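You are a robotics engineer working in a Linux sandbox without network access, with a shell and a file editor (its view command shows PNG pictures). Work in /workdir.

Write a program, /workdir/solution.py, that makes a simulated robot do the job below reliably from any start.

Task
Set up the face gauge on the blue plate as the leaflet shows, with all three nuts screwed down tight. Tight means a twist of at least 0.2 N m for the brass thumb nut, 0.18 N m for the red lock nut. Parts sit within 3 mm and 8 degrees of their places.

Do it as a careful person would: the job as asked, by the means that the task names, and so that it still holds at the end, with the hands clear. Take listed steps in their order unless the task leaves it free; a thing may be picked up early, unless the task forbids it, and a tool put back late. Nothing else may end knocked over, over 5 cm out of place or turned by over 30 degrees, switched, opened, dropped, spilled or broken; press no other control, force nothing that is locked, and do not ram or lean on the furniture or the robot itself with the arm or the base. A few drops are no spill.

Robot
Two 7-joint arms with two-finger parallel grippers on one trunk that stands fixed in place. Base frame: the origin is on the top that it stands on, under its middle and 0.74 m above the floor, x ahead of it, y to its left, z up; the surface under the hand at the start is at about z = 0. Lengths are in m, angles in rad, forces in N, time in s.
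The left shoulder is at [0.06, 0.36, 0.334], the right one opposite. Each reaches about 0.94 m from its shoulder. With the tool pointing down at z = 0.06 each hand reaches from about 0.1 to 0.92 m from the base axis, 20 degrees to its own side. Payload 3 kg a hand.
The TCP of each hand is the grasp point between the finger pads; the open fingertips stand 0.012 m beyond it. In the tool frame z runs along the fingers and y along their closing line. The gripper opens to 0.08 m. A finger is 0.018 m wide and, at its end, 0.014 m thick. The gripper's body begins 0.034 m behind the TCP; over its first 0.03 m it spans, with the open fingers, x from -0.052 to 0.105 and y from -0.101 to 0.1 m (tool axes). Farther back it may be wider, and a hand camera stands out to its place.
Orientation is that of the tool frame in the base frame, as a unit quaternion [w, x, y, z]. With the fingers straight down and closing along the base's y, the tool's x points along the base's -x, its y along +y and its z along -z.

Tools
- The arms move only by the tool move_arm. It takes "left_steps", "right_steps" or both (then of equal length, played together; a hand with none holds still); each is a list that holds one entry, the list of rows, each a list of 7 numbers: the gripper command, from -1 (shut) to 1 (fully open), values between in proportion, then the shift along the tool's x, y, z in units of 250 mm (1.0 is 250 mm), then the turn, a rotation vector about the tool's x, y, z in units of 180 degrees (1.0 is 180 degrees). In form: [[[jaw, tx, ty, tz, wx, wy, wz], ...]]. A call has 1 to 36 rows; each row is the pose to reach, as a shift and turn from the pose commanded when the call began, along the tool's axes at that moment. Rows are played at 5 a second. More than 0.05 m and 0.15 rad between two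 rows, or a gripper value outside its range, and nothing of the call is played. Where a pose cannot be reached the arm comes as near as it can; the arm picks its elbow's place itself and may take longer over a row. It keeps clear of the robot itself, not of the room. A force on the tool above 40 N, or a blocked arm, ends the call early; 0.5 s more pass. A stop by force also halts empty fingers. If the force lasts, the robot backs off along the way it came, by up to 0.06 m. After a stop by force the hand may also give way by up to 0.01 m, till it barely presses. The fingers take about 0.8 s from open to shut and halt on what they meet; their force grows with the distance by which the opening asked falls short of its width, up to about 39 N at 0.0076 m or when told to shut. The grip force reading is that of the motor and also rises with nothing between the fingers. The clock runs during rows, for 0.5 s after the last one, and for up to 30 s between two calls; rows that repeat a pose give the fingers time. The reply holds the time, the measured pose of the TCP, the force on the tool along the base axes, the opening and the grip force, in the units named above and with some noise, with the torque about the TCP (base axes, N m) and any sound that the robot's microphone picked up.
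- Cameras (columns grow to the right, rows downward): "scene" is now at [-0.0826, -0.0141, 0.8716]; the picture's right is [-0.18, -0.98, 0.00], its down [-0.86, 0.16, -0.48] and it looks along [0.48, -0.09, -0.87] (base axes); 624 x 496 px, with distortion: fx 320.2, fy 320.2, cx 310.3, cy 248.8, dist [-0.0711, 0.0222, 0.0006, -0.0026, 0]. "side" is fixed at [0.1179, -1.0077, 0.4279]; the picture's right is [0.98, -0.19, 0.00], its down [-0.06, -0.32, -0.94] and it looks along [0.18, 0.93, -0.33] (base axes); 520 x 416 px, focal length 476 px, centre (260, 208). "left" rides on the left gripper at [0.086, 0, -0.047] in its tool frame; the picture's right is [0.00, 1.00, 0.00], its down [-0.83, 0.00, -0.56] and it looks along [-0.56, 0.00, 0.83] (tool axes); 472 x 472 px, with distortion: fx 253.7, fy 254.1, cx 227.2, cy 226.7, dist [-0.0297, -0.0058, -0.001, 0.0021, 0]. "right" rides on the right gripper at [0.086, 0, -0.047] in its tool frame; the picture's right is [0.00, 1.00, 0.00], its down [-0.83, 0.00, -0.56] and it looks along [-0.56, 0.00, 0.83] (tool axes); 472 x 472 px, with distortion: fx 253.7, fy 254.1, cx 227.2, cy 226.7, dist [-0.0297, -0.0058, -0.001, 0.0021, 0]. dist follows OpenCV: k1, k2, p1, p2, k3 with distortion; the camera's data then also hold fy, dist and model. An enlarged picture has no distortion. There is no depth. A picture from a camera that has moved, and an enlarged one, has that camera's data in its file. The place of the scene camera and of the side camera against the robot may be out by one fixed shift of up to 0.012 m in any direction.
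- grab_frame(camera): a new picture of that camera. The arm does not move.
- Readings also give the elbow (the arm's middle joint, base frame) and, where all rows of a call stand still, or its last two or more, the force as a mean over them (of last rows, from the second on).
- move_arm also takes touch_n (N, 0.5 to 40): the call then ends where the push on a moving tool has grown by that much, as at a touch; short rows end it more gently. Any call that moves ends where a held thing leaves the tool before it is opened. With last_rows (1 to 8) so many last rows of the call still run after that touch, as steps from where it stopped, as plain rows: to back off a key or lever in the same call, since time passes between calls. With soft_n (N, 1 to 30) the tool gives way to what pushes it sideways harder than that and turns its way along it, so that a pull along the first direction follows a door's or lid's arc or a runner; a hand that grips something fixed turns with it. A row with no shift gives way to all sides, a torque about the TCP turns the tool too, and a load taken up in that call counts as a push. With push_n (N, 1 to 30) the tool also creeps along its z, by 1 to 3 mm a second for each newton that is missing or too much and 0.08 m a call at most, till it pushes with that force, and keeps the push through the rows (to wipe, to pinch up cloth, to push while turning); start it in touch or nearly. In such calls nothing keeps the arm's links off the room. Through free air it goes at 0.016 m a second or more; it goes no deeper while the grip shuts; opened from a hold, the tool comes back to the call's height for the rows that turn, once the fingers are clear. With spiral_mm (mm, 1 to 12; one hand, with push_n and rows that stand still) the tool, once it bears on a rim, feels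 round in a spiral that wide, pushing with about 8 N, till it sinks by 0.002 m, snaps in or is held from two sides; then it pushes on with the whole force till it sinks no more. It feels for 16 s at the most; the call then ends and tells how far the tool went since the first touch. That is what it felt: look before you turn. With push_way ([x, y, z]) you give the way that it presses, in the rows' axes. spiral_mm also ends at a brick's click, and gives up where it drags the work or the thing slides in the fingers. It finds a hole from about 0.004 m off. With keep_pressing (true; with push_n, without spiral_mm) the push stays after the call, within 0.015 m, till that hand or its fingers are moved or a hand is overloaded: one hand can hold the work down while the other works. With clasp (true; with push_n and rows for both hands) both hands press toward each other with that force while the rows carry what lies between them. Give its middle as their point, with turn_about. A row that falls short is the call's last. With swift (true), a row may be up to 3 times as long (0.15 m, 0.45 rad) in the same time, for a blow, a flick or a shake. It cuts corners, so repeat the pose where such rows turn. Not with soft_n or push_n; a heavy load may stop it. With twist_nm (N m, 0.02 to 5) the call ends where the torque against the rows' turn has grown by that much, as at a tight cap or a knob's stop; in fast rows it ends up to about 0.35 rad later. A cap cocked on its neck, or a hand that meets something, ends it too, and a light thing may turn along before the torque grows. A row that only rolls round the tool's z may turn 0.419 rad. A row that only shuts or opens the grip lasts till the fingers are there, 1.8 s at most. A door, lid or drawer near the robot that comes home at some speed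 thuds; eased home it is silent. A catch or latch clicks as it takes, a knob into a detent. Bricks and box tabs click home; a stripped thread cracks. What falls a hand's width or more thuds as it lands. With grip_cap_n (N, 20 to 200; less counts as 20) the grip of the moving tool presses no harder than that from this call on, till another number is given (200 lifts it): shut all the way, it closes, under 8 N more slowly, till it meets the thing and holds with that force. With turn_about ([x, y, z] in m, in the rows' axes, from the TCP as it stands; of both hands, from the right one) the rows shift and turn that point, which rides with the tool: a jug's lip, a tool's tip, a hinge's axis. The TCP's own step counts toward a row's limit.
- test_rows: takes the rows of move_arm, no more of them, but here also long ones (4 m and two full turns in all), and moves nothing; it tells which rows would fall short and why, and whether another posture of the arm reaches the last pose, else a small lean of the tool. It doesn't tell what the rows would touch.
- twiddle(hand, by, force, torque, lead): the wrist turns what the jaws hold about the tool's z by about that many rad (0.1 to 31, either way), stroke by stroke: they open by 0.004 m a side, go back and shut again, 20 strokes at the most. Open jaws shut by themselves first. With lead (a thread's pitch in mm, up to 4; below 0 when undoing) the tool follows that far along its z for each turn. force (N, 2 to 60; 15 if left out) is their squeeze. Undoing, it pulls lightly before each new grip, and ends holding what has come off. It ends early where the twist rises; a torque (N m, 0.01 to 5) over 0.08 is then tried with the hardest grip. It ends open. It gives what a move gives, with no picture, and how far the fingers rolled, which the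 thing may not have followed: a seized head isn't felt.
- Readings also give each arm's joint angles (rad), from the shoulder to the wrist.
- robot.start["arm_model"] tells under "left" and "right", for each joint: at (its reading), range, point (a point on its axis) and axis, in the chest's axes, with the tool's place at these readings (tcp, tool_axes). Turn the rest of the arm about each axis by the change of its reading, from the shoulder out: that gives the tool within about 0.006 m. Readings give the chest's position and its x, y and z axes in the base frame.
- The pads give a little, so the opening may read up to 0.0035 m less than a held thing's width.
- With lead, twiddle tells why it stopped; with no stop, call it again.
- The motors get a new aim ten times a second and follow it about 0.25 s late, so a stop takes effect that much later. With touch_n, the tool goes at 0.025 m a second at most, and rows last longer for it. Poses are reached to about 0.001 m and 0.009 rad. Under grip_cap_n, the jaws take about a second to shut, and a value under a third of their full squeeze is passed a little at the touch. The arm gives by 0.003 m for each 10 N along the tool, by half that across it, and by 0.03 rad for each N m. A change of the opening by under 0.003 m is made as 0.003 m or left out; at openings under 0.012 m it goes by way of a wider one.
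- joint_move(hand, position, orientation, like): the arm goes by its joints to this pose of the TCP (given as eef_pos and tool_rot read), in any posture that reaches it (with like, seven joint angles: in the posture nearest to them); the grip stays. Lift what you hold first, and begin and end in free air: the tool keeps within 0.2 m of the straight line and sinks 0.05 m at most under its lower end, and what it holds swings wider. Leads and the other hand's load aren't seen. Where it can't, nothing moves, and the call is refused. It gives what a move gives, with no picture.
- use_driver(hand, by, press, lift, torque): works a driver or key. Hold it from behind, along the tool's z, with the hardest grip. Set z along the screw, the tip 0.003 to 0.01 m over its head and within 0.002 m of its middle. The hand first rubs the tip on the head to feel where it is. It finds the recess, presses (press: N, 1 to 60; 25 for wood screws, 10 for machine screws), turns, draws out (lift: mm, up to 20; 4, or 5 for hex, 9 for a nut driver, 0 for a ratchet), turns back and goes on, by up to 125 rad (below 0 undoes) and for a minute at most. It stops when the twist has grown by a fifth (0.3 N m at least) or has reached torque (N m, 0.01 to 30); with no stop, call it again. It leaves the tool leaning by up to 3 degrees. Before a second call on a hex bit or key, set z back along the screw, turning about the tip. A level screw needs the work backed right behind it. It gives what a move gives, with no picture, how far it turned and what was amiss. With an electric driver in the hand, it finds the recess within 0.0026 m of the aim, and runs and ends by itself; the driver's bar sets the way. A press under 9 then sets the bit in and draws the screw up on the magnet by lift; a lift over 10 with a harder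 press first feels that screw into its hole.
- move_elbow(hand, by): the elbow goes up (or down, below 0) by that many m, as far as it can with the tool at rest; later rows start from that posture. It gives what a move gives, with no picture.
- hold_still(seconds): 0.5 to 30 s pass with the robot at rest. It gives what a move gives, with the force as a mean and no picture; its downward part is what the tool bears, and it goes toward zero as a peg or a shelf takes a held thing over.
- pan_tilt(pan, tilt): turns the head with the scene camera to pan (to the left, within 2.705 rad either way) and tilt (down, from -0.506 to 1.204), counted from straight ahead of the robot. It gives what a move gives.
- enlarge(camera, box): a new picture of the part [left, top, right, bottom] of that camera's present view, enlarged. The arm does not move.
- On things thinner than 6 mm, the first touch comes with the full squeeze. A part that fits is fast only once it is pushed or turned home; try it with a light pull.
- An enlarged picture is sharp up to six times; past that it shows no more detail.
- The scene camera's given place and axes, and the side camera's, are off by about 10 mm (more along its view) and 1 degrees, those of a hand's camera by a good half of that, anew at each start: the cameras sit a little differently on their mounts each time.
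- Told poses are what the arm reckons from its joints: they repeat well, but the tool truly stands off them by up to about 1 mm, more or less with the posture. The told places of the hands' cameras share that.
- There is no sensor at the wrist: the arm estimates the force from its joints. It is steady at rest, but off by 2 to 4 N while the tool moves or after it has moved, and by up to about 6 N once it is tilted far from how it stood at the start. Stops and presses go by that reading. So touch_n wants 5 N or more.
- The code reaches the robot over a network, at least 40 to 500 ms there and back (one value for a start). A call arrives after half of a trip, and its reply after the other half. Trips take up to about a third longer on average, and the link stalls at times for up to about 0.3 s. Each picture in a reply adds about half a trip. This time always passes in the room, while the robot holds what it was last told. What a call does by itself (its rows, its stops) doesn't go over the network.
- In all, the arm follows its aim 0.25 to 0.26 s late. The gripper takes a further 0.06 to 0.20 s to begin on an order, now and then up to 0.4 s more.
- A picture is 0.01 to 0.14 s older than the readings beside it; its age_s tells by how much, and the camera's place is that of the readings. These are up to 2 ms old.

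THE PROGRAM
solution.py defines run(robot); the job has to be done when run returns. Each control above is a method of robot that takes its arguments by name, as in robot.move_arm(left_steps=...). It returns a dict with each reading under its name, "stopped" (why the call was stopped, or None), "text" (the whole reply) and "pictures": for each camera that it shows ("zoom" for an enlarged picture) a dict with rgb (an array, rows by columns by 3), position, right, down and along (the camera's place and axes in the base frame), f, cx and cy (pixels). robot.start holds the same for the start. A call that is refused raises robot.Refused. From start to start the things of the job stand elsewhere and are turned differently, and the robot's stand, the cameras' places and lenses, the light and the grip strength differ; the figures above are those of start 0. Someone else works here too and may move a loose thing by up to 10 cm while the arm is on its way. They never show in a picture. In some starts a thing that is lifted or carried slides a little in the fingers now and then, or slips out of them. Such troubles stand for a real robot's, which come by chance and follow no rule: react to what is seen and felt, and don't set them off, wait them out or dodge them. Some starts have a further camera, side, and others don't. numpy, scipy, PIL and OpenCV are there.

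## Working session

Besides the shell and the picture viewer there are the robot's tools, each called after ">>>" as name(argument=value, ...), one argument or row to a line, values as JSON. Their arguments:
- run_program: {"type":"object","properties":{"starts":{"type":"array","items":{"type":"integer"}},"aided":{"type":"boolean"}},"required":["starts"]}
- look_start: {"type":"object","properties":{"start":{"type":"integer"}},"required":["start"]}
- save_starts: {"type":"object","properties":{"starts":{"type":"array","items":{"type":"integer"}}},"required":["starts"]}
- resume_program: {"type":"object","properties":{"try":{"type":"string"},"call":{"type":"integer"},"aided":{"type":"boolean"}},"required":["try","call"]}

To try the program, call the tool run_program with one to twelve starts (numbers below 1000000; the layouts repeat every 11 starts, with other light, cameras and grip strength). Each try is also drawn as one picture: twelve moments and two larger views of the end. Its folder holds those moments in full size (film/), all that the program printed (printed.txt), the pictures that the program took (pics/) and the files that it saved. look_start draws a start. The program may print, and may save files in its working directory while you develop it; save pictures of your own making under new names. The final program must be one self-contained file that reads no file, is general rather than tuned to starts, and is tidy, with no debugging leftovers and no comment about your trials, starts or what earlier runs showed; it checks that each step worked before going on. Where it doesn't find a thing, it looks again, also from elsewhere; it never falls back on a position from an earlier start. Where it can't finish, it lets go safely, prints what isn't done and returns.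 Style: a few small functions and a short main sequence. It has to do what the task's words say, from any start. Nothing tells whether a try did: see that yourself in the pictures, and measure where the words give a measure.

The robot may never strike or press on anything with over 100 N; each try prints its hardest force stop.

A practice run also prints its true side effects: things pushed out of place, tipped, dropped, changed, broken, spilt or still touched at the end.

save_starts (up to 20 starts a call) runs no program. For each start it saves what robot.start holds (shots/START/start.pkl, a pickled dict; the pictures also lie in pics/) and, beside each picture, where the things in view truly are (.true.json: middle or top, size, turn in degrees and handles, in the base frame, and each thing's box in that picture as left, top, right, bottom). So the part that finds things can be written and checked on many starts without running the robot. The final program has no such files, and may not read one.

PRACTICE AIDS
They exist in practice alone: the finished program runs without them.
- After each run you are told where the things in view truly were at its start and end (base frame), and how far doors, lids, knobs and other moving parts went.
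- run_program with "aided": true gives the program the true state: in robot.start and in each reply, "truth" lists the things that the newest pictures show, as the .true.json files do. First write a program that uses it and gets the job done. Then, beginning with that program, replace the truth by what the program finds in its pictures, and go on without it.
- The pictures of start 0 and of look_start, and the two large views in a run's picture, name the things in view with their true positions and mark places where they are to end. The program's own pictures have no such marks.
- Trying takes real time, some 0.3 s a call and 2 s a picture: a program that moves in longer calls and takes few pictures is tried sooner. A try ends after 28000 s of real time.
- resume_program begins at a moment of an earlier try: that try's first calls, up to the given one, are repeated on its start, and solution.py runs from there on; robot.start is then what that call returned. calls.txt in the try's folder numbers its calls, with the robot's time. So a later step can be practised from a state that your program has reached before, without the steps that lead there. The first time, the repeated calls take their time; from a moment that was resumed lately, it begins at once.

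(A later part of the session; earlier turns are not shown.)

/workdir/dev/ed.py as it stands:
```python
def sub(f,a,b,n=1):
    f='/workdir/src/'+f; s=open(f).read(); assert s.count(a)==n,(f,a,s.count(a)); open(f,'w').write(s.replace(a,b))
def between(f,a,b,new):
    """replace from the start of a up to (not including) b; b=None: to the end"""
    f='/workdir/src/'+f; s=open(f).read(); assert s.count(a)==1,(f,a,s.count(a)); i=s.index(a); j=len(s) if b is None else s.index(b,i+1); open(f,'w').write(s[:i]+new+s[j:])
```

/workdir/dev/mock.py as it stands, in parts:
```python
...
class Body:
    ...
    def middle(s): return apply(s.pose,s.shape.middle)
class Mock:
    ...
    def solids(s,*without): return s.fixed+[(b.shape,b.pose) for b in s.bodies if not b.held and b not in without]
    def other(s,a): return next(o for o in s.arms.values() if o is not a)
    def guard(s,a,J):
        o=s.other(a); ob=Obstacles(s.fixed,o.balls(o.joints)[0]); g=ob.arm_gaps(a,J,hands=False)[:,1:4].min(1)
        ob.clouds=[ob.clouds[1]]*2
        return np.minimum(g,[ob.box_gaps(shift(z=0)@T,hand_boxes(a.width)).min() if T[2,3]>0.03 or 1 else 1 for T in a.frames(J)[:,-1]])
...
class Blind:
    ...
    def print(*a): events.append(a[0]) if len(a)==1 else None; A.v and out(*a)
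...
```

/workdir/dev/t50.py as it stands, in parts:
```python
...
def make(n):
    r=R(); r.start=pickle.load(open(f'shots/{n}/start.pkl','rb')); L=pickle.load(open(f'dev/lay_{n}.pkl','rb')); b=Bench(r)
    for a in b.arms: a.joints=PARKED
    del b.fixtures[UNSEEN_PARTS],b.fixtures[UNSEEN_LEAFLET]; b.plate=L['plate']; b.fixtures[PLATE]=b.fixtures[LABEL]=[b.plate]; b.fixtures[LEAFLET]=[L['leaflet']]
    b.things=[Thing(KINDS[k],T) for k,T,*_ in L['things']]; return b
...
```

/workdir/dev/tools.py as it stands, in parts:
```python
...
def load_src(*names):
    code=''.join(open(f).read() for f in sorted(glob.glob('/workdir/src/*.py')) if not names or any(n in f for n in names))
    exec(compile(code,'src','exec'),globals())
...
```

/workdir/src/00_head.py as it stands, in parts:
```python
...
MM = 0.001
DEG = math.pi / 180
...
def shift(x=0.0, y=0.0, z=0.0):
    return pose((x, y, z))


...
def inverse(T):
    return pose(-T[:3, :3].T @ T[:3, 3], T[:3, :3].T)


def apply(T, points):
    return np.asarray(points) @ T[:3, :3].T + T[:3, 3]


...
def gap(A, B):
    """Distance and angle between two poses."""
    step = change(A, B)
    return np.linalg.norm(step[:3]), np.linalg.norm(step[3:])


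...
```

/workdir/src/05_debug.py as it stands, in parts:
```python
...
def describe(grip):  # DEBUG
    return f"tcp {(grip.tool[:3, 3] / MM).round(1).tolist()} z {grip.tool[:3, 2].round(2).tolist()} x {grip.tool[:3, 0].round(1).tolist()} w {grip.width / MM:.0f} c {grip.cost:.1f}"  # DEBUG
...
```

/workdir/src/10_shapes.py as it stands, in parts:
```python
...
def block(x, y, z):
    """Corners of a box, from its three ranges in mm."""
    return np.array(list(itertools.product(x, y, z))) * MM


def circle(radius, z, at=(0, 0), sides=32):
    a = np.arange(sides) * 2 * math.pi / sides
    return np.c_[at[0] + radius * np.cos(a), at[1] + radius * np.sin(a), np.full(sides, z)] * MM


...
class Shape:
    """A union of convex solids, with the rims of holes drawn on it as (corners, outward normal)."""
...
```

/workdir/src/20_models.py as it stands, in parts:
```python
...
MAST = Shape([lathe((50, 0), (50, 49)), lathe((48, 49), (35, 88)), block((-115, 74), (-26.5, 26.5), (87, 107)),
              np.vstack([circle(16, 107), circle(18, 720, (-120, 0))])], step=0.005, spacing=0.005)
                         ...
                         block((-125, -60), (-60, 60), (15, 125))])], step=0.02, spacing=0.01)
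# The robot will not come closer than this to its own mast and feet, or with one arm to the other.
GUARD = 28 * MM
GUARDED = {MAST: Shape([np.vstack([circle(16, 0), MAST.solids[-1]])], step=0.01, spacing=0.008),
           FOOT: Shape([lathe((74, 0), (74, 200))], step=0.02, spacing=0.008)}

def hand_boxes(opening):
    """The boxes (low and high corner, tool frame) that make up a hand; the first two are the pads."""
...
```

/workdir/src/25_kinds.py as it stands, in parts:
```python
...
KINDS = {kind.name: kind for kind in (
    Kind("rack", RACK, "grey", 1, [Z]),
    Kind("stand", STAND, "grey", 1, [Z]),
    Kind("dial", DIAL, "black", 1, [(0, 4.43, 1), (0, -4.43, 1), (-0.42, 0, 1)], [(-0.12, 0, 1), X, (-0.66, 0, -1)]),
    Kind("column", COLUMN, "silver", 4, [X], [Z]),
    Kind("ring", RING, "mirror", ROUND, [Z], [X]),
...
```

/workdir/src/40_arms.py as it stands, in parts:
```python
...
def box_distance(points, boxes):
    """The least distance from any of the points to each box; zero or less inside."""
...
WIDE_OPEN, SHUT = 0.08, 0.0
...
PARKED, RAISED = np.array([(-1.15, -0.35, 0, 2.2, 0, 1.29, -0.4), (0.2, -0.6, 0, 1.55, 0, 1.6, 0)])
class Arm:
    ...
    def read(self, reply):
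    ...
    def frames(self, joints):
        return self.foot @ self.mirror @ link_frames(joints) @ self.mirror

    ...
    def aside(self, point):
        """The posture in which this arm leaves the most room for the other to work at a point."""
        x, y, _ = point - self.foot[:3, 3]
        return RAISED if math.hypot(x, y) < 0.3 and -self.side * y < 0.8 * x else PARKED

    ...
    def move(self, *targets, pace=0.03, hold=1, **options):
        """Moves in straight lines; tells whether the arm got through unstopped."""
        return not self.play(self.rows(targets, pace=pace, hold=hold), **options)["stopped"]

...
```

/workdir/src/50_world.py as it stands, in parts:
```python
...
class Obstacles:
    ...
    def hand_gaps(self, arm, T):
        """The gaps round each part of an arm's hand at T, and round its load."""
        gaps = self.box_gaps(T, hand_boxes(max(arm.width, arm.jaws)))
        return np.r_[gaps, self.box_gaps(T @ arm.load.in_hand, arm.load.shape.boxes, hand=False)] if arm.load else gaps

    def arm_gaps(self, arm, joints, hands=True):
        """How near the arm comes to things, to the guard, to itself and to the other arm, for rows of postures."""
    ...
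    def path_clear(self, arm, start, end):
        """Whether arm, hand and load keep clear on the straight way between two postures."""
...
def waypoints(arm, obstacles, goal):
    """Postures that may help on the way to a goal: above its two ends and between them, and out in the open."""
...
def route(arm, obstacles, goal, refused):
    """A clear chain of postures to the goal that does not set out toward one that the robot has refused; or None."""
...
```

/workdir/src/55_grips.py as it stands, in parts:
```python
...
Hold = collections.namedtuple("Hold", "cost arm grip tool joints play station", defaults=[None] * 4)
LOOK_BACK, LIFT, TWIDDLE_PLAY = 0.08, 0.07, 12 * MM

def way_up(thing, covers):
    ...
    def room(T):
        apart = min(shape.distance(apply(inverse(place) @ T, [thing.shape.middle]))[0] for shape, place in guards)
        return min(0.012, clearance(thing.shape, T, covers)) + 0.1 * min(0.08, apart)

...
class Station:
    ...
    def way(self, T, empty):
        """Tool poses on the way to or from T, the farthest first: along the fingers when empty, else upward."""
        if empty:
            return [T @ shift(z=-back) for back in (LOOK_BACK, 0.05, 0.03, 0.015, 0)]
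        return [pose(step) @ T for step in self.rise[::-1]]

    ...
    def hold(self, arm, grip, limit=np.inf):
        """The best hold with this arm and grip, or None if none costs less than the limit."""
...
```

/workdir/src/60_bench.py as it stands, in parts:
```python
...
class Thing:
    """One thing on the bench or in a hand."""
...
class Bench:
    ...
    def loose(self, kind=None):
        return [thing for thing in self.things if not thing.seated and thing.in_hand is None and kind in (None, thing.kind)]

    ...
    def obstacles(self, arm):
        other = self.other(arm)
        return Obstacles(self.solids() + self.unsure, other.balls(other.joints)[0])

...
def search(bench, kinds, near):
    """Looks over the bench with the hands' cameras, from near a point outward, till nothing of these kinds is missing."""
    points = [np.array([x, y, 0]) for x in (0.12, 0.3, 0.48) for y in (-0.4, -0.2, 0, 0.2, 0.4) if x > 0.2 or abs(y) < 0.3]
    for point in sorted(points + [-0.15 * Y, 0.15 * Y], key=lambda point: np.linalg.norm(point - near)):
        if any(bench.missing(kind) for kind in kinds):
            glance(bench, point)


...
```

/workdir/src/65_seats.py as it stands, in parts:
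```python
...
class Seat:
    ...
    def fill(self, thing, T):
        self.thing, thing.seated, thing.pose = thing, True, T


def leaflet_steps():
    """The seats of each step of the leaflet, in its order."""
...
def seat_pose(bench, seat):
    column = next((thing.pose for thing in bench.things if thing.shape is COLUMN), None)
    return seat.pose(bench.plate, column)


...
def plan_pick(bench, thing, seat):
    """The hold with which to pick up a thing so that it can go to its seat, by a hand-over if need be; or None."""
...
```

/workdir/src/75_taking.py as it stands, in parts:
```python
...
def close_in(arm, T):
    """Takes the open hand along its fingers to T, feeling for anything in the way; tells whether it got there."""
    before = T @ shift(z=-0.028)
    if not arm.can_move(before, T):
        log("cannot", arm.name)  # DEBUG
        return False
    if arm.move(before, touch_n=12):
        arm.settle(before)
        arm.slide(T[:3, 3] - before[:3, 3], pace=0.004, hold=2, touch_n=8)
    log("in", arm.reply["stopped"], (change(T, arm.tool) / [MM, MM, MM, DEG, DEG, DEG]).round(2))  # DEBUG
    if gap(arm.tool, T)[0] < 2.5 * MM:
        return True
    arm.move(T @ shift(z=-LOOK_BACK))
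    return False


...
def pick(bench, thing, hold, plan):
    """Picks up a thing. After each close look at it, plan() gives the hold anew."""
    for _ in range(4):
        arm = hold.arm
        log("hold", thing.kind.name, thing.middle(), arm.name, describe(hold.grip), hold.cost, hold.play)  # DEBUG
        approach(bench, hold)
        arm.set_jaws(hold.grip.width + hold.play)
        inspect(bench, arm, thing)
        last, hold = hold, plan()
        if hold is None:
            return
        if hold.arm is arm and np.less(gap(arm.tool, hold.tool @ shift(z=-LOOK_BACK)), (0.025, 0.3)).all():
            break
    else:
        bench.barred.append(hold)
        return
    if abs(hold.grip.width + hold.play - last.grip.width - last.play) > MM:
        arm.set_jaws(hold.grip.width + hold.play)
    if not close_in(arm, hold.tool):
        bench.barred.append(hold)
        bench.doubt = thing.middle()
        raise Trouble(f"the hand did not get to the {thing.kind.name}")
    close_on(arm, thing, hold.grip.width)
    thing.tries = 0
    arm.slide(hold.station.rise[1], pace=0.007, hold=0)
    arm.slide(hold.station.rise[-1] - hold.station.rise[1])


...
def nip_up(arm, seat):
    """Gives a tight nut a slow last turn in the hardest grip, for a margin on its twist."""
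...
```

```bash
cd /workdir
cat dev/exp4.py dev/exp5.py; cat dev/t44.py dev/t45.py dev/t46.py dev/t51.py | cut -c1-220 | head -120; for r in 014 015 016 017; do echo $r; ls runs/${r}_start10 | head -8; done
```

```text
def run(robot):
    bench, steps = resumed(robot)
    for arm in bench.arms:
        arm.move(shift(z=max(0, 0.42 - arm.tool[2, 3])) @ arm.tool, pace=0.04)
    for arm in bench.arms: bench.park(arm)
    left, right = bench.arms
    thing = min(bench.loose(KINDS["brass nut"]), key=lambda t: t.pose[0, 3])
    for x, y in ((0.0785, -0.2154), (0.2233, -0.2979)):
        thing.pose = shift(x, y, 0)
        hold = one_handed([left], thing.kind, own_station(bench, thing))[1]
        log("hold", hold.cost, hold.joints, hold.tool[:3, 0])
        log("ok", travel(left, bench.obstacles(left), hold.joints))
        log(left.reply["text"])
        T = left.frames(hold.joints)[0, -1]
        log(robot.test_rows(left_steps=[left.rows([T, T @ shift(z=0.06)], hold=0)])["text"])
        robot.grab_frame(camera="scene")
        bench.park(left)
    log(str(robot.start.get("truth"))[:1500])

def run(robot):
    import re
    bench, steps = resumed(robot)
    for arm in bench.arms:
        arm.move(shift(z=max(0, 0.42 - arm.tool[2, 3])) @ arm.tool, pace=0.04)
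    for arm in bench.arms: bench.park(arm)
    arm = bench.arms[0]; out = []
    for yaw in range(-180, 180, 45):
        R0 = turn(yaw * DEG * Z) @ DOWN
        found = bench.obstacles(arm).posture(arm, shift(0.3, 0.1, 0.25) @ R0)
        if not found or not travel(arm, bench.obstacles(arm), found[1]): log("skip", yaw); continue
        for (centre, direction), z, tilt in itertools.product((((0, 0), 0), ((0, 0), 70), ((0.06, -0.36), 45), ((0.06, -0.36), 85), ((0.06, 0.36), -30), ((0.06, 0.36), -90)), (0.015, 0.1), (0, 35)):
            d = np.array([math.cos(direction * DEG), math.sin(direction * DEG), 0])
            R = turn(tilt * DEG * np.cross(Z, d)) @ R0
            ds = np.linspace(0.26, 0.056, 35)
            poses = [pose(np.r_[centre, z] + r * d) @ R for r in ds]
            rows = [[0.0, *(s[:3] / 0.25).tolist(), *(s[3:] / math.pi).tolist()] for s in (change(np.eye(4), inverse(arm.tool) @ T) for T in poses)]
            try: text = robot.test_rows(left_steps=[rows])["text"]
            except robot.Refused as e: text = "refused " + str(e)
            out.append(dict(yaw=yaw, centre=centre, direction=direction, z=z, tilt=tilt, poses=poses, ds=ds, text=text, joints=arm.joints))
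    pickle.dump(out, open("guard.pkl", "wb"))
exec(open('/workdir/dev/t43.py').read().split("b=from_state")[0])
b=from_state(pickle.load(open('runs/018_start202/state_402.pkl','rb'))); th=b.loose(KINDS['clamp'])[0]; src=own_station(b,th); print(th.pose.round(3),[a.foot[:3,3] for a in b.arms])
n=0
for least,g in ranked(th.kind,src):
    T=th.pose@g.tool; nar=src.squeeze(T,g.width)[0]
    if nar<np.inf:
        out=[]
        for arm in b.arms:
            room=src.obstacles[arm]; qs=arm.postures(T); 
            out.append((len(qs),round(float(room.arm_gaps(arm,qs).max()),3) if len(qs) else None, src.reach(arm,T) is not None))
        n+=1
        if n<28: print(describe(g),round(nar,1),'zw',T[:3,2].round(2),'xw',T[:3,0].round(1),out)
print(n)
exec(open('/workdir/dev/t43.py').read().split("b=from_state")[0])
b=from_state(pickle.load(open('runs/018_start202/state_402.pkl','rb'))); th=b.loose(KINDS['clamp'])[0]; src=own_station(b,th)
g=[g for g in grips(th.kind) if g.width>0.05 and g.tool[2,2]<-0.99 and g.tool[1,0]>0.9][0]; T=th.pose@g.tool
L,Rr=b.arms
for up in (0,0.02,0.04,0.06,0.08):
    qs=Rr.postures(shift(z=up)@T); gaps=src.obstacles[Rr].arm_gaps(Rr,qs) if len(qs) else []
    print('right',up,len(qs),[(q.round(1).tolist(),round(float(x),3)) for q,x in sorted(zip(qs,gaps),key=lambda e:-e[1])[:1]],(np.array(gaps)>0.005).sum())
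for q1 in np.arange(-2.6,2.7,0.65):
  P=PARKED.copy(); P[0]=q1; room=Obstacles(src.covers,Rr.balls(P)[0]); out=[]
  for flip in (0,1):
    for up in (0,0.04,0.08):
      qs=L.postures(shift(z=up)@T@turn(flip*math.pi*Z)); out.append(round(float(room.arm_gaps(L,qs).max()),3))
  print('left, other q1',round(q1,2),out)
exec(open('/workdir/dev/t42.py').read().split("if __name__")[0]); OFFLINE=True
b=Bench(r); a=b.arms[1]
for q in (PARKED,[0.2,-0.6,0,1.55,0,1.6,0],[0.2,-0.5,0,1.3,0,1.3,0],[0.2,-0.7,0,1.7,0,1.2,0]):
    F=a.frames(np.array(q,float))[0]; print(np.round(q,2),'elbow',F[3,:3,3].round(2),'wrist',F[5,:3,3].round(2),'tcp',F[-1,:3,3].round(2),'z',F[-1,:3,2].round(2),'top',(a.balls(np.array(q,float))[0,:,2]+ALL_RADII).max().
print(a.limits.round(2).tolist())
exec(open('/workdir/dev/tools.py').read()); load_src(); import re
D=pickle.load(open('runs/017_start10/guard.pkl','rb'))
feet=[shift(0.06,y,0.001) for y in(-0.36,0.36)]
names='pad pad f2 f2 f3 f3 bar1 bar2 flange bar3 -x cam arm'.split()
for d in D:
    if d['centre']==(0,0) or d['centre'][1]>0: continue
    m=re.search(r'short: row (\d+).*?\(row \d+: (.*?); short by ([\d.]+)',d['text'])
    if not m: print(d['yaw'],d['text'][:80]); continue
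    i=int(m[1])-1; T=d['poses'][i]; g=box_distance(apply(inverse(T)@feet[0],FOOT.cloud),hand_boxes(0.04)); k=np.argsort(g)[:2]
    print(d['yaw'],d['direction'],d['z'],d['tilt'],'r',round(d['ds'][i]*1000),m[2][-14:],m[3],[(names[j],round(g[j]*1000)) for j in k])
014
calls.txt
film
film.png
pics
printed.txt
solution.py
015
calls.txt
film
film.png
pics
printed.txt
solution.py
016
calls.txt
film
film.png
log.txt
pics
printed.txt
solution.py
017
calls.txt
film
film.png
guard.pkl
pics
printed.txt
solution.py
```

```bash
cd /workdir && export OMP_NUM_THREADS=1 && cat > dev/t55.py <<'EOF'
exec(open('/workdir/dev/tools.py').read()); load_src(); import re
D=pickle.load(open('runs/017_start10/guard.pkl','rb'))
print(D[20]['text'][:900])
names='pad pad f2 f2 f3 f3 bar1 bar2 flange bar3 -x cam arm'.split()
for d in D:
    if d['centre']==(0,0): continue
    m=re.search(r'short: row (\d+).*?\(row \d+: (.*?); short by ([\d.]+)',d['text'])
    if not m: print(d['yaw'],d['text'][:80]); continue
    i=int(m[1])-1; T=d['poses'][i]; foot=shift(*d['centre'],0.001)
    axis=apply(inverse(T)@foot,np.c_[np.zeros((100,2)),np.linspace(0,0.33,100)]); g=box_distance(axis,hand_boxes(0.04)); k=np.argsort(g)[:2]
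    local=apply(inverse(T),[[*d['centre'],T[2,3]+0.06]])[0]
    if d['tilt']==0: print('R' if d['centre'][1]<0 else 'L',d['yaw'],d['direction'],d['z'],d['tilt'],'r',round(d['ds'][i]*1000),'bearing',round(math.atan2(local[1],local[0])/DEG),m[2][-34:],m[3],[(names[j],round(g[j]*1000)) for j in k])
EOF
python dev/t55.py
```

```text
left hand would fall short: row 11, 12, 13, 14, 15, 16, 17, 18, 19, 20, 21, 22, 23, 24, 25, 26, 27, 28, 29, 30, 31, 32, 33, 34, 35 (row 11: the arm would meet the robot's body; short by 0.007 m and 0.0 rad; no clear posture reaches the last pose from here)
R -180 45 0.015 0 r 170 bearing 135 he arm would meet the robot's body 0.008 [('bar3', 90), ('bar2', 92)]
R -180 45 0.1 0 r 182 bearing 135 the arm would meet the other arm 0.007 [('bar3', 101), ('bar2', 102)]
R -180 85 0.015 0 r 200 bearing 95 he arm would meet the robot's body 0.003 [('bar2', 96), ('bar1', 98)]
R -180 85 0.1 0 r 200 bearing 95 he arm would meet the robot's body 0.004 [('bar2', 96), ('bar1', 98)]
L -180 -30 0.015 0 r 260 bearing -150  at its end (1 is at the shoulder) 0.018 [('flange', 195), ('bar3', 195)]
L -180 -30 0.1 0 r 254 bearing -150  at its end (1 is at the shoulder) 0.003 [('flange', 189), ('bar3', 190)]
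L -180 -90 0.015 0 r 200 bearing -90 he arm would meet the robot's body 0.007 [('bar2', 97), ('bar1', 99)]
L -180 -90 0.1 0 r 248 bearing -90  at its end (1 is at the shoulder) 0.008 [('bar2', 145), ('bar1', 147)]
R -135 45 0.015 0 r 152 bearing 180 he arm would meet the robot's body 0.005 [('-x', 100), ('flange', 104)]
R -135 45 0.1 0 r 182 bearing 180 the arm would meet the other arm 0.008 [('-x', 130), ('flange', 134)]
R -135 85 0.015 0 r 260 bearing 140 he arm would meet the robot's body 0.05 [('bar3', 180), ('bar2', 181)]
R -135 85 0.1 0 r 158 bearing 140 he arm would meet the robot's body 0.004 [('bar3', 89), ('flange', 91)]
L -135 -30 0.015 0 r 200 bearing -105 he arm would meet the robot's body 0.004 [('bar2', 93), ('bar3', 95)]
L -135 -30 0.1 0 r 254 bearing -105  at its end (1 is at the shoulder) 0.003 [('bar2', 147), ('bar3', 149)]
L -135 -90 0.015 0 r 176 bearing -45 he arm would meet the robot's body 0.004 [('bar3', 96), ('bar2', 97)]
L -135 -90 0.1 0 r 248 bearing -45  at its end (1 is at the shoulder) 0.008 [('bar3', 162), ('bar2', 162)]
R -90 45 0.015 0 r 164 bearing -135 he arm would meet the robot's body 0.005 [('bar3', 85), ('bar2', 87)]
R -90 45 0.1 0 r 182 bearing -135 the arm would meet the other arm 0.007 [('bar3', 101), ('bar2', 102)]
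R -90 85 0.015 0 r 152 bearing -175 he arm would meet the robot's body 0.004 [('-x', 99), ('flange', 103)]
R -90 85 0.1 0 r 152 bearing -175 he arm would meet the robot's body 0.004 [('-x', 99), ('flange', 103)]
L -90 -30 0.015 0 r 188 bearing -60 he arm would meet the robot's body 0.006 [('bar2', 88), ('bar3', 88)]
L -90 -30 0.1 0 r 254 bearing -60  at its end (1 is at the shoulder) 0.003 [('bar2', 152), ('bar3', 153)]
L -90 -90 0.015 0 r 206 bearing 0 he arm would meet the robot's body 0.006 [('cam', 100), ('arm', 126)]
L -90 -90 0.1 0 r 248 bearing 0  at its end (1 is at the shoulder) 0.008 [('cam', 142), ('arm', 168)]
R -45 45 0.015 0 r 206 bearing -90 he arm would meet the robot's body 0.004 [('bar2', 103), ('bar1', 105)]
R -45 45 0.1 0 r 200 bearing -90 he arm would meet the robot's body 0.006 [('bar2', 97), ('bar1', 99)]
R -45 85 0.015 0 r 260 bearing -130 he arm would meet the robot's body 0.04 [('bar2', 167), ('bar3', 168)]
R -45 85 0.1 0 r 164 bearing -130 he arm would meet the robot's body 0.008 [('bar3', 78), ('bar2', 79)]
L -45 -30 0.015 0 r 206 bearing -15 he arm would meet the robot's body 0.006 [('cam', 101), ('arm', 128)]
L -45 -30 0.1 0 r 254 bearing -15  at its end (1 is at the shoulder) 0.003 [('cam', 149), ('arm', 176)]
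L -45 -90 0.015 0 r 260 bearing 45 he arm would meet the robot's body 0.046 [('bar3', 173), ('bar2', 174)]
L -45 -90 0.1 0 r 248 bearing 45  at its end (1 is at the shoulder) 0.008 [('bar3', 162), ('bar2', 162)]
R 0 45 0.015 0 r 164 bearing -45 he arm would meet the robot's body 0.004 [('bar3', 85), ('bar2', 87)]
R 0 45 0.1 0 r 182 bearing -45 the arm would meet the other arm 0.007 [('bar3', 101), ('bar2', 102)]
R 0 85 0.015 0 r 200 bearing -85 he arm would meet the robot's body 0.008 [('bar2', 96), ('bar1', 98)]
R 0 85 0.1 0 r 200 bearing -85 he arm would meet the robot's body 0.005 [('bar2', 96), ('bar1', 98)]
L 0 -30 0.015 0 r 188 bearing 30 he arm would meet the robot's body 0.008 [('cam', 99), ('arm', 121)]
L 0 -30 0.1 0 r 254 bearing 30  at its end (1 is at the shoulder) 0.003 [('cam', 161), ('arm', 185)]
L 0 -90 0.015 0 r 194 bearing 90 he arm would meet the robot's body 0.008 [('bar2', 91), ('bar1', 93)]
L 0 -90 0.1 0 r 248 bearing 90  at its end (1 is at the shoulder) 0.008 [('bar2', 145), ('bar1', 147)]
R 45 45 0.015 0 r 206 bearing 0 he arm would meet the robot's body 0.008 [('cam', 100), ('arm', 126)]
R 45 45 0.1 0 r 194 bearing 0 he arm would meet the robot's body 0.007 [('cam', 88), ('arm', 114)]
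R 45 85 0.015 0 r 260 bearing -40 he arm would meet the robot's body 0.089 [('cam', 180), ('bar3', 180)]
R 45 85 0.1 0 r 260 bearing -40 he arm would meet the robot's body 0.067 [('cam', 180), ('bar3', 180)]
L 45 -30 0.015 0 r 200 bearing 75 he arm would meet the robot's body 0.005 [('bar2', 93), ('bar3', 95)]
L 45 -30 0.1 0 r 254 bearing 75  at its end (1 is at the shoulder) 0.003 [('bar2', 147), ('bar3', 149)]
L 45 -90 0.015 0 r 260 bearing 135 he arm would meet the robot's body 0.046 [('bar3', 173), ('bar2', 174)]
L 45 -90 0.1 0 r 260 bearing 135 he arm would meet the robot's body 0.007 [('bar3', 173), ('bar2', 174)]
R 90 45 0.015 0 r 260 bearing 45 he arm would meet the robot's body 0.057 [('bar3', 173), ('bar2', 174)]
R 90 45 0.1 0 r 260 bearing 45 he arm would meet the robot's body 0.077 [('bar3', 173), ('bar2', 174)]
R 90 85 0.015 0 r 260 bearing 5 he arm would meet the robot's body 0.175 [('cam', 153), ('arm', 180)]
R 90 85 0.1 0 r 260 bearing 5 he arm would meet the robot's body 0.154 [('cam', 153), ('arm', 180)]
L 90 -30 0.015 0 r 188 bearing 120 he arm would meet the robot's body 0.007 [('bar2', 88), ('bar3', 88)]
L 90 -30 0.1 0 r 248 bearing 120  at its end (1 is at the shoulder) 0.008 [('bar2', 146), ('bar3', 147)]
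L 90 -90 0.015 0 r 152 bearing 180 he arm would meet the robot's body 0.005 [('-x', 100), ('flange', 104)]
L 90 -90 0.1 0 r 260 bearing 180  at its end (1 is at the shoulder) 0.057 [('-x', 208), ('flange', 212)]
R 135 45 0.015 0 r 200 bearing 90 he arm would meet the robot's body 0.006 [('bar2', 97), ('bar1', 99)]
R 135 45 0.1 0 r 200 bearing 90 he arm would meet the robot's body 0.006 [('bar2', 97), ('bar1', 99)]
R 135 85 0.015 0 r 170 bearing 50 he arm would meet the robot's body 0.008 [('bar3', 83), ('bar2', 84)]
R 135 85 0.1 0 r 164 bearing 50 he arm would meet the robot's body 0.006 [('bar3', 78), ('bar2', 79)]
L 135 -30 0.015 0 r 260 bearing 165  at its end (1 is at the shoulder) 0.09 [('-x', 203), ('flange', 204)]
L 135 -30 0.1 0 r 260 bearing 165 he arm would meet the robot's body 0.048 [('-x', 203), ('flange', 204)]
L 135 -90 0.015 0 r 260 bearing -135 he arm would meet the robot's body 0.045 [('bar3', 173), ('bar2', 174)]
L 135 -90 0.1 0 r 254 bearing -135  at its end (1 is at the shoulder) 0.004 [('bar3', 168), ('bar2', 168)]
```

```bash
cd /workdir && export OMP_NUM_THREADS=1 && cat > dev/t56.py <<'EOF'
exec(open('/workdir/dev/t50.py').read().split("if __name__")[0])
b=make(7); L,Rr=b.arms
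for a in b.arms: a.joints=PARKED.copy(); a.tool=a.frames(a.joints)[0,-1]
for arm,g in ((L,[-0.1687, -1.1831, 1.8193, 2.1209, 1.3481, 1.1683, -0.1005]),(Rr,[0.295, 0.8525, 1.5871, 2.9097, -1.1521, 1.2397, -2.7282]),(Rr,[-2.1712, 0.8201, -1.6477, 3.0089, 1.1225, 1.0082, -0.7934])):
    g=np.array(g); F=arm.frames(g)[0]; ob=b.obstacles(arm)
    print(arm.name,'elbow',F[3,:3,3].round(2),'wrist',F[5,:3,3].round(2),'tcp',F[-1,:3,3].round(2),'x',F[-1,:3,0].round(1),'gaps',(ob.arm_gaps(arm,g)*1000).round(),(ob.hand_gaps(arm,F[-1])*1000).round())
    t0=time.time(); W=waypoints(arm,ob,g); print(len(W),time.time()-t0)
    for w in W: print('   ',w.round(2),arm.frames(w)[0,-1,:3,3].round(2),ob.path_clear(arm,arm.joints,w),ob.path_clear(arm,w,g))
t0=time.time()
for i in range(100): ob.hand_gaps(arm,F[-1])
print('hand',(time.time()-t0)/100); t0=time.time(); J=np.tile(g,(1000,1)); ob.arm_gaps(arm,J); print('arm',(time.time()-t0)/1000)
EOF
python dev/t56.py
```

```text
left elbow [-0.22  0.23  0.43] wrist [-0.08 -0.11  0.3 ] tcp [-0.03 -0.18  0.09] x [-0.5  0.9  0. ] gaps [[ 47.  16. 297. 488.  44.]] [84. 64. 98. 66. 96. 69. 59. 60. 71. 75. 65. 47. 68.]
19 0.47382640838623047
    [-1.07 -0.35 -0.06  2.07 -0.02  1.42 -0.38] [0.24 0.77 0.48] True False
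    [-1.06 -0.32 -0.07  1.86 -0.02  1.6  -0.38] [0.24 0.77 0.55] True False
    [-1.01 -0.2  -0.11  1.47 -0.02  1.87 -0.38] [0.24 0.77 0.65] True False
    [-0.37 -0.49  0.31  2.05  0.2   1.29 -0.08] [0.52 0.33 0.56] True False
    [-0.29 -0.42  0.24  1.81  0.14  1.45 -0.03] [0.52 0.33 0.63] True False
    [-0.25 -0.24  0.23  1.36  0.08  1.73  0.02] [0.52 0.33 0.73] True False
    [ 0.19 -0.33  0.72  2.11  0.16  1.03  0.27] [ 0.36 -0.08  0.45] False False
    [ 0.18 -0.33  0.69  1.93  0.15  1.21  0.27] [ 0.36 -0.08  0.52] False False
    [ 0.23 -0.22  0.65  1.59  0.06  1.46  0.32] [ 0.36 -0.08  0.62] False False
    [-0.12 -1.16  1.71  2.13  1.28  1.25 -0.08] [-0.03 -0.18  0.14] False True
    [-0.08 -1.24  1.52  2.1   1.26  1.45 -0.08] [-0.03 -0.18  0.21] False True
    [ 0.72 -0.64  0.1   2.6   0.06  1.18  0.77] [0.3  0.1  0.36] False False
    [ 0.71 -0.64  0.1   2.6   0.07  1.18 -0.98] [0.3  0.1  0.36] False False
    [ 0.01 -1.08 -0.14  2.83 -0.13  1.39 -0.03] [0.3  0.4  0.36] True False
    [ 0.14 -1.1  -0.24  2.82 -0.22  1.41 -1.68] [0.3  0.4  0.36] True False
    [ 0.61 -0.33  0.02  2.35  0.01  1.12  0.62] [0.42 0.1  0.36] True False
    [ 0.59 -0.33  0.03  2.35  0.01  1.12 -1.13] [0.42 0.1  0.36] True False
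    [-0.05 -0.61 -0.06  2.58 -0.03  1.17 -0.08] [0.42 0.4  0.36] True False
    [-0.06 -0.6  -0.05  2.58 -0.03  1.17 -1.83] [0.42 0.4  0.36] True False
right elbow [ 0.26 -0.21  0.54] wrist [-0.04 -0.13  0.31] tcp [-0.06 -0.16  0.09] x [-0.8  0.5 -0.4] gaps [[ 60.  32.  55. 730. 294.]] [69. 63. 57. 65. 52. 70. 15.  7. 57.  6. 90. 75. 86.]
20 0.3485231399536133
    [-1.07 -0.35 -0.06  2.07 -0.02  1.42 -0.38] [ 0.24 -0.77  0.48] True False
    [-1.06 -0.32 -0.07  1.86 -0.02  1.6  -0.38] [ 0.24 -0.77  0.55] True False
    [-1.01 -0.2  -0.11  1.47 -0.02  1.87 -0.38] [ 0.24 -0.77  0.65] True False
    [ 0.08 -0.04 -0.16  2.42 -0.36  1.39 -1.28] [ 0.41 -0.45  0.22] True False
    [-0.41 -0.17  0.33  2.36 -0.31  1.54 -1.38] [ 0.41 -0.45  0.29] True False
    [-0.41 -0.26  0.33  2.19 -0.29  1.78 -1.48] [ 0.41 -0.45  0.39] True False
    [ 0.23  0.04  0.7   2.72 -0.4   1.2  -2.23] [ 0.25 -0.21  0.12] False False
    [ 0.55 -0.2   0.4   2.72 -0.28  1.38 -2.38] [ 0.25 -0.21  0.19] False False
    [ 0.57 -0.43  0.38  2.62 -0.24  1.66 -2.53] [ 0.25 -0.21  0.29] True False
    [ 0.19  1.07  1.78  2.91 -1.07  1.5  -2.73] [-0.06 -0.16  0.14] False False
    [ 0.2   1.31  1.97  2.85 -0.94  1.8  -2.68] [-0.06 -0.16  0.21] False False
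    [ 2.51 -0.81 -0.25  2.77 -0.28  1.56 -3.33] [-0.06 -0.16  0.31] False False
    [ 0.72 -0.64  0.1   2.6   0.06  1.18  0.77] [ 0.3  -0.1   0.36] False False
    [ 0.71 -0.64  0.1   2.6   0.07  1.18 -0.98] [ 0.3  -0.1   0.36] False False
    [ 0.01 -1.08 -0.14  2.83 -0.13  1.39 -0.03] [ 0.3  -0.4   0.36] True False
    [ 0.14 -1.1  -0.24  2.82 -0.22  1.41 -1.68] [ 0.3  -0.4   0.36] True False
    [ 0.61 -0.33  0.02  2.35  0.01  1.12  0.62] [ 0.42 -0.1   0.36] True False
    [ 0.59 -0.33  0.03  2.35  0.01  1.12 -1.13] [ 0.42 -0.1   0.36] True False
    [-0.05 -0.61 -0.06  2.58 -0.03  1.17 -0.08] [ 0.42 -0.4   0.36] True False
    [-0.06 -0.6  -0.05  2.58 -0.03  1.17 -1.83] [ 0.42 -0.4   0.36] True False
right elbow [-0.14 -0.5   0.55] wrist [-0.09 -0.2   0.31] tcp [-0.04 -0.16  0.09] x [ 0.5 -0.8  0.3] gaps [[ 46.  16.  24. 768. 323.]] [81. 80. 87. 72. 93. 68. 45. 28. 18. 20. 42. 27. 58.]
20 0.3098616600036621
    [-1.07 -0.35 -0.06  2.07 -0.02  1.42 -0.38] [ 0.24 -0.77  0.48] True False
    [-1.06 -0.32 -0.07  1.86 -0.02  1.6  -0.38] [ 0.24 -0.77  0.55] True False
    [-1.01 -0.2  -0.11  1.47 -0.02  1.87 -0.38] [ 0.24 -0.77  0.65] True False
    [-1.37 -0.08 -0.72  2.46  0.3   1.29 -0.43] [-0.07 -0.7   0.21] True False
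    [-1.52 -0.21 -0.57  2.4   0.24  1.46 -0.33] [-0.07 -0.7   0.28] True False
    [-1.58 -0.31 -0.49  2.23  0.23  1.7  -0.23] [-0.07 -0.7   0.38] True False
    [-2.14 -0.02 -0.88  2.79  0.28  1.07 -0.28] [-0.16 -0.43  0.11] True False
    [-2.39 -0.31 -0.68  2.78  0.1   1.27 -0.08] [-0.16 -0.43  0.18] True False
    [-2.46 -0.55 -0.58  2.68  0.06  1.58  0.07] [-0.16 -0.43  0.28] True False
    [-2.15  1.44 -1.7   2.98  1.21  1.62 -0.93] [-0.04 -0.16  0.14] False False
    [-2.07  1.31 -2.05  2.95  0.86  1.58 -0.83] [-0.04 -0.16  0.21] False False
    [-2.01  1.24 -2.39  2.79  0.53  1.69 -0.73] [-0.04 -0.16  0.31] False False
    [ 0.72 -0.64  0.1   2.6   0.06  1.18  0.77] [ 0.3  -0.1   0.36] False False
    [ 0.71 -0.64  0.1   2.6   0.07  1.18 -0.98] [ 0.3  -0.1   0.36] False False
    [ 0.01 -1.08 -0.14  2.83 -0.13  1.39 -0.03] [ 0.3  -0.4   0.36] True False
    [ 0.14 -1.1  -0.24  2.82 -0.22  1.41 -1.68] [ 0.3  -0.4   0.36] True False
    [ 0.61 -0.33  0.02  2.35  0.01  1.12  0.62] [ 0.42 -0.1   0.36] True False
    [ 0.59 -0.33  0.03  2.35  0.01  1.12 -1.13] [ 0.42 -0.1   0.36] True False
    [-0.05 -0.61 -0.06  2.58 -0.03  1.17 -0.08] [ 0.42 -0.4   0.36] True False
    [-0.06 -0.6  -0.05  2.58 -0.03  1.17 -1.83] [ 0.42 -0.4   0.36] True False
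hand 0.0011851930618286134
arm 0.00014944672584533692
```

```bash
cd /workdir && export OMP_NUM_THREADS=1 && cat > /tmp/e.py <<'EOF'
exec(open('/workdir/dev/ed.py').read())
sub('20_models.py','''# The robot will not come closer than this to its own mast and feet, or with one arm to the other.
GUARD = 28 * MM
GUARDED = {MAST: Shape([np.vstack([circle(16, 0), MAST.solids[-1]])], step=0.01, spacing=0.008),''','''# The robot will not come closer than this to its own mast and feet, or with one arm to the other.
# A thin wall keeps the arms from reaching round behind the mast.
GUARD = 28 * MM
GUARDED = {MAST: Shape([np.vstack([circle(16, 0), MAST.solids[-1]]), block((-450, -120), (-1, 1), (250, 650))], step=0.01, spacing=0.008),''')
sub('40_arms.py','-self.side * y < 0.8 * x','-self.side * y < 1.8 * x')
sub('55_grips.py','0.1 * min(0.08, apart)','0.1 * min(0.13, apart)')
sub('55_grips.py','''        """Tool poses on the way to or from T, the farthest first: along the fingers when empty, else upward."""
        if empty:
            return [T @ shift(z=-back) for back in (LOOK_BACK, 0.05, 0.03, 0.015, 0)]''','''        """Tool poses on the way to or from T, the farthest first: along the fingers when empty, else upward; both with the slant."""
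        if empty:
            return [shift(*share * self.rise[-1, :2]) @ T @ shift(z=-back)
                    for back, share in ((LOOK_BACK, 1), (0.05, 0.42), (SET_BACK, 0), (0.015, 0), (0, 0))]''')
sub('55_grips.py','LOOK_BACK, LIFT, TWIDDLE_PLAY = 0.08, 0.07, 12 * MM','LOOK_BACK, SET_BACK, LIFT, TWIDDLE_PLAY = 0.08, 0.028, 0.07, 12 * MM')
sub('75_taking.py','''    before = T @ shift(z=-0.028)
''','''    start, before = arm.tool.copy(), T @ shift(z=-SET_BACK)
''')
sub('75_taking.py','''        return True
    arm.move(T @ shift(z=-LOOK_BACK))
    return False''','''        return True
    arm.move(before, start)
    return False''')
sub('75_taking.py','gap(arm.tool, hold.tool @ shift(z=-LOOK_BACK))','gap(arm.tool, hold.station.way(hold.tool, True)[0])')
EOF
python /tmp/e.py; cat > dev/t57.py <<'EOF'
# python dev/t57.py LAYOUT:KIND:INDEX ...: plan the pick of one thing with everything before its step seated, and route to it
exec(open('/workdir/dev/t50.py').read().split("if __name__")[0])
for job in sys.argv[1:]:
    n,name,i=job.split(':'); name=name.replace('_',' '); b=make(int(n))
    if n=='5': b.things=[t for t in b.things if t.kind.name!='pilot']+[Thing(KINDS['pilot'],shift(0.089,0.002,0.0154))]
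    for a in b.arms: a.joints=PARKED.copy(); a.tool=a.frames(a.joints)[0,-1]
    seats=[s for st in leaflet_steps() for s in st]
    for seat in seats:
        if seat.kind.name==name: break
        seat.fill(b.loose(seat.kind)[0],seat_pose(b,seat))
    for k,th in enumerate(b.loose(KINDS[name])):
        if i!='*' and k!=int(i): continue
        t0=time.time(); h=plan_pick(b,th,seat); t1=time.time()
        if not h: print(job,th.middle().round(3),'NONE',round(t1-t0)); continue
        o=b.other(h.arm); o.joints=o.aside(h.station.spot); h.arm.jaws=h.arm.width=0.04
        r=route(h.arm,b.obstacles(h.arm),h.joints,[]); o.joints=PARKED.copy()
        print(job,th.middle().round(3),h.arm.name,describe(h.grip),'cost',round(h.cost,1),'slant',h.station.rise[-1].round(3),h.joints.round(2),'route',r and len(r),'s',round(t1-t0),round(time.time()-t1),flush=True)
EOF
(python dev/t57.py 7:ring:0 3:ring:0 5:red_nut:0 5:pilot:0 > /tmp/a.txt 2>&1 &); python dev/t57.py 6:clamp:0 '4:clamp:*' 3:red_nut:0 8:dial:0; sleep 20; cat /tmp/a.txt
```

```text
6:clamp:0 [ 0.175 -0.256  0.005] NONE 3
4:clamp:* [ 0.383 -0.187  0.005] left tcp [-0.0, 0.0, 13.5] z [0.0, 0.0, -1.0] x [-1.0, 0.0, -0.0] w 22 c 0.7 cost 0.6 slant [0.   0.   0.08] [ 0.96  0.59  0.09  1.88 -0.08  0.67 -3.29] route 2 s 0 0
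4:clamp:* [ 0.227 -0.319  0.005] NONE 1
3:red_nut:0 [ 0.068 -0.187  0.007] left tcp [-0.0, 0.0, 16.5] z [0.0, 0.0, -1.0] x [-1.0, 0.0, -0.0] w 25 c 1.5 cost 1.7 slant [0.    0.04  0.065] [ 0.33  0.83  1.18  2.28 -1.12  0.86  0.19] route 2 s 10 1
8:dial:0 [0.095 0.05  0.015] NONE 36
7:ring:0 [-0.025 -0.18   0.008] right tcp [-1.9, 0.0, 17.3] z [-0.26, 0.0, -0.97] x [-1.0, 0.0, 0.3] w 52 c 2.3 cost 7.6 slant [-0.016  0.016  0.076] [-2.22  1.46 -1.47  2.92  1.43  1.6  -0.94] route None s 13 2
3:ring:0 [ 0.181 -0.348  0.008] left tcp [-15.5, 0.0, 17.9] z [0.39, 0.0, -0.92] x [-0.9, 0.0, -0.4] w 51 c 7.7 cost 5.1 slant [0.04  0.    0.065] [ 0.7   1.22  0.87  1.13 -0.47  1.2  -1.76] route 2 s 10 0
```

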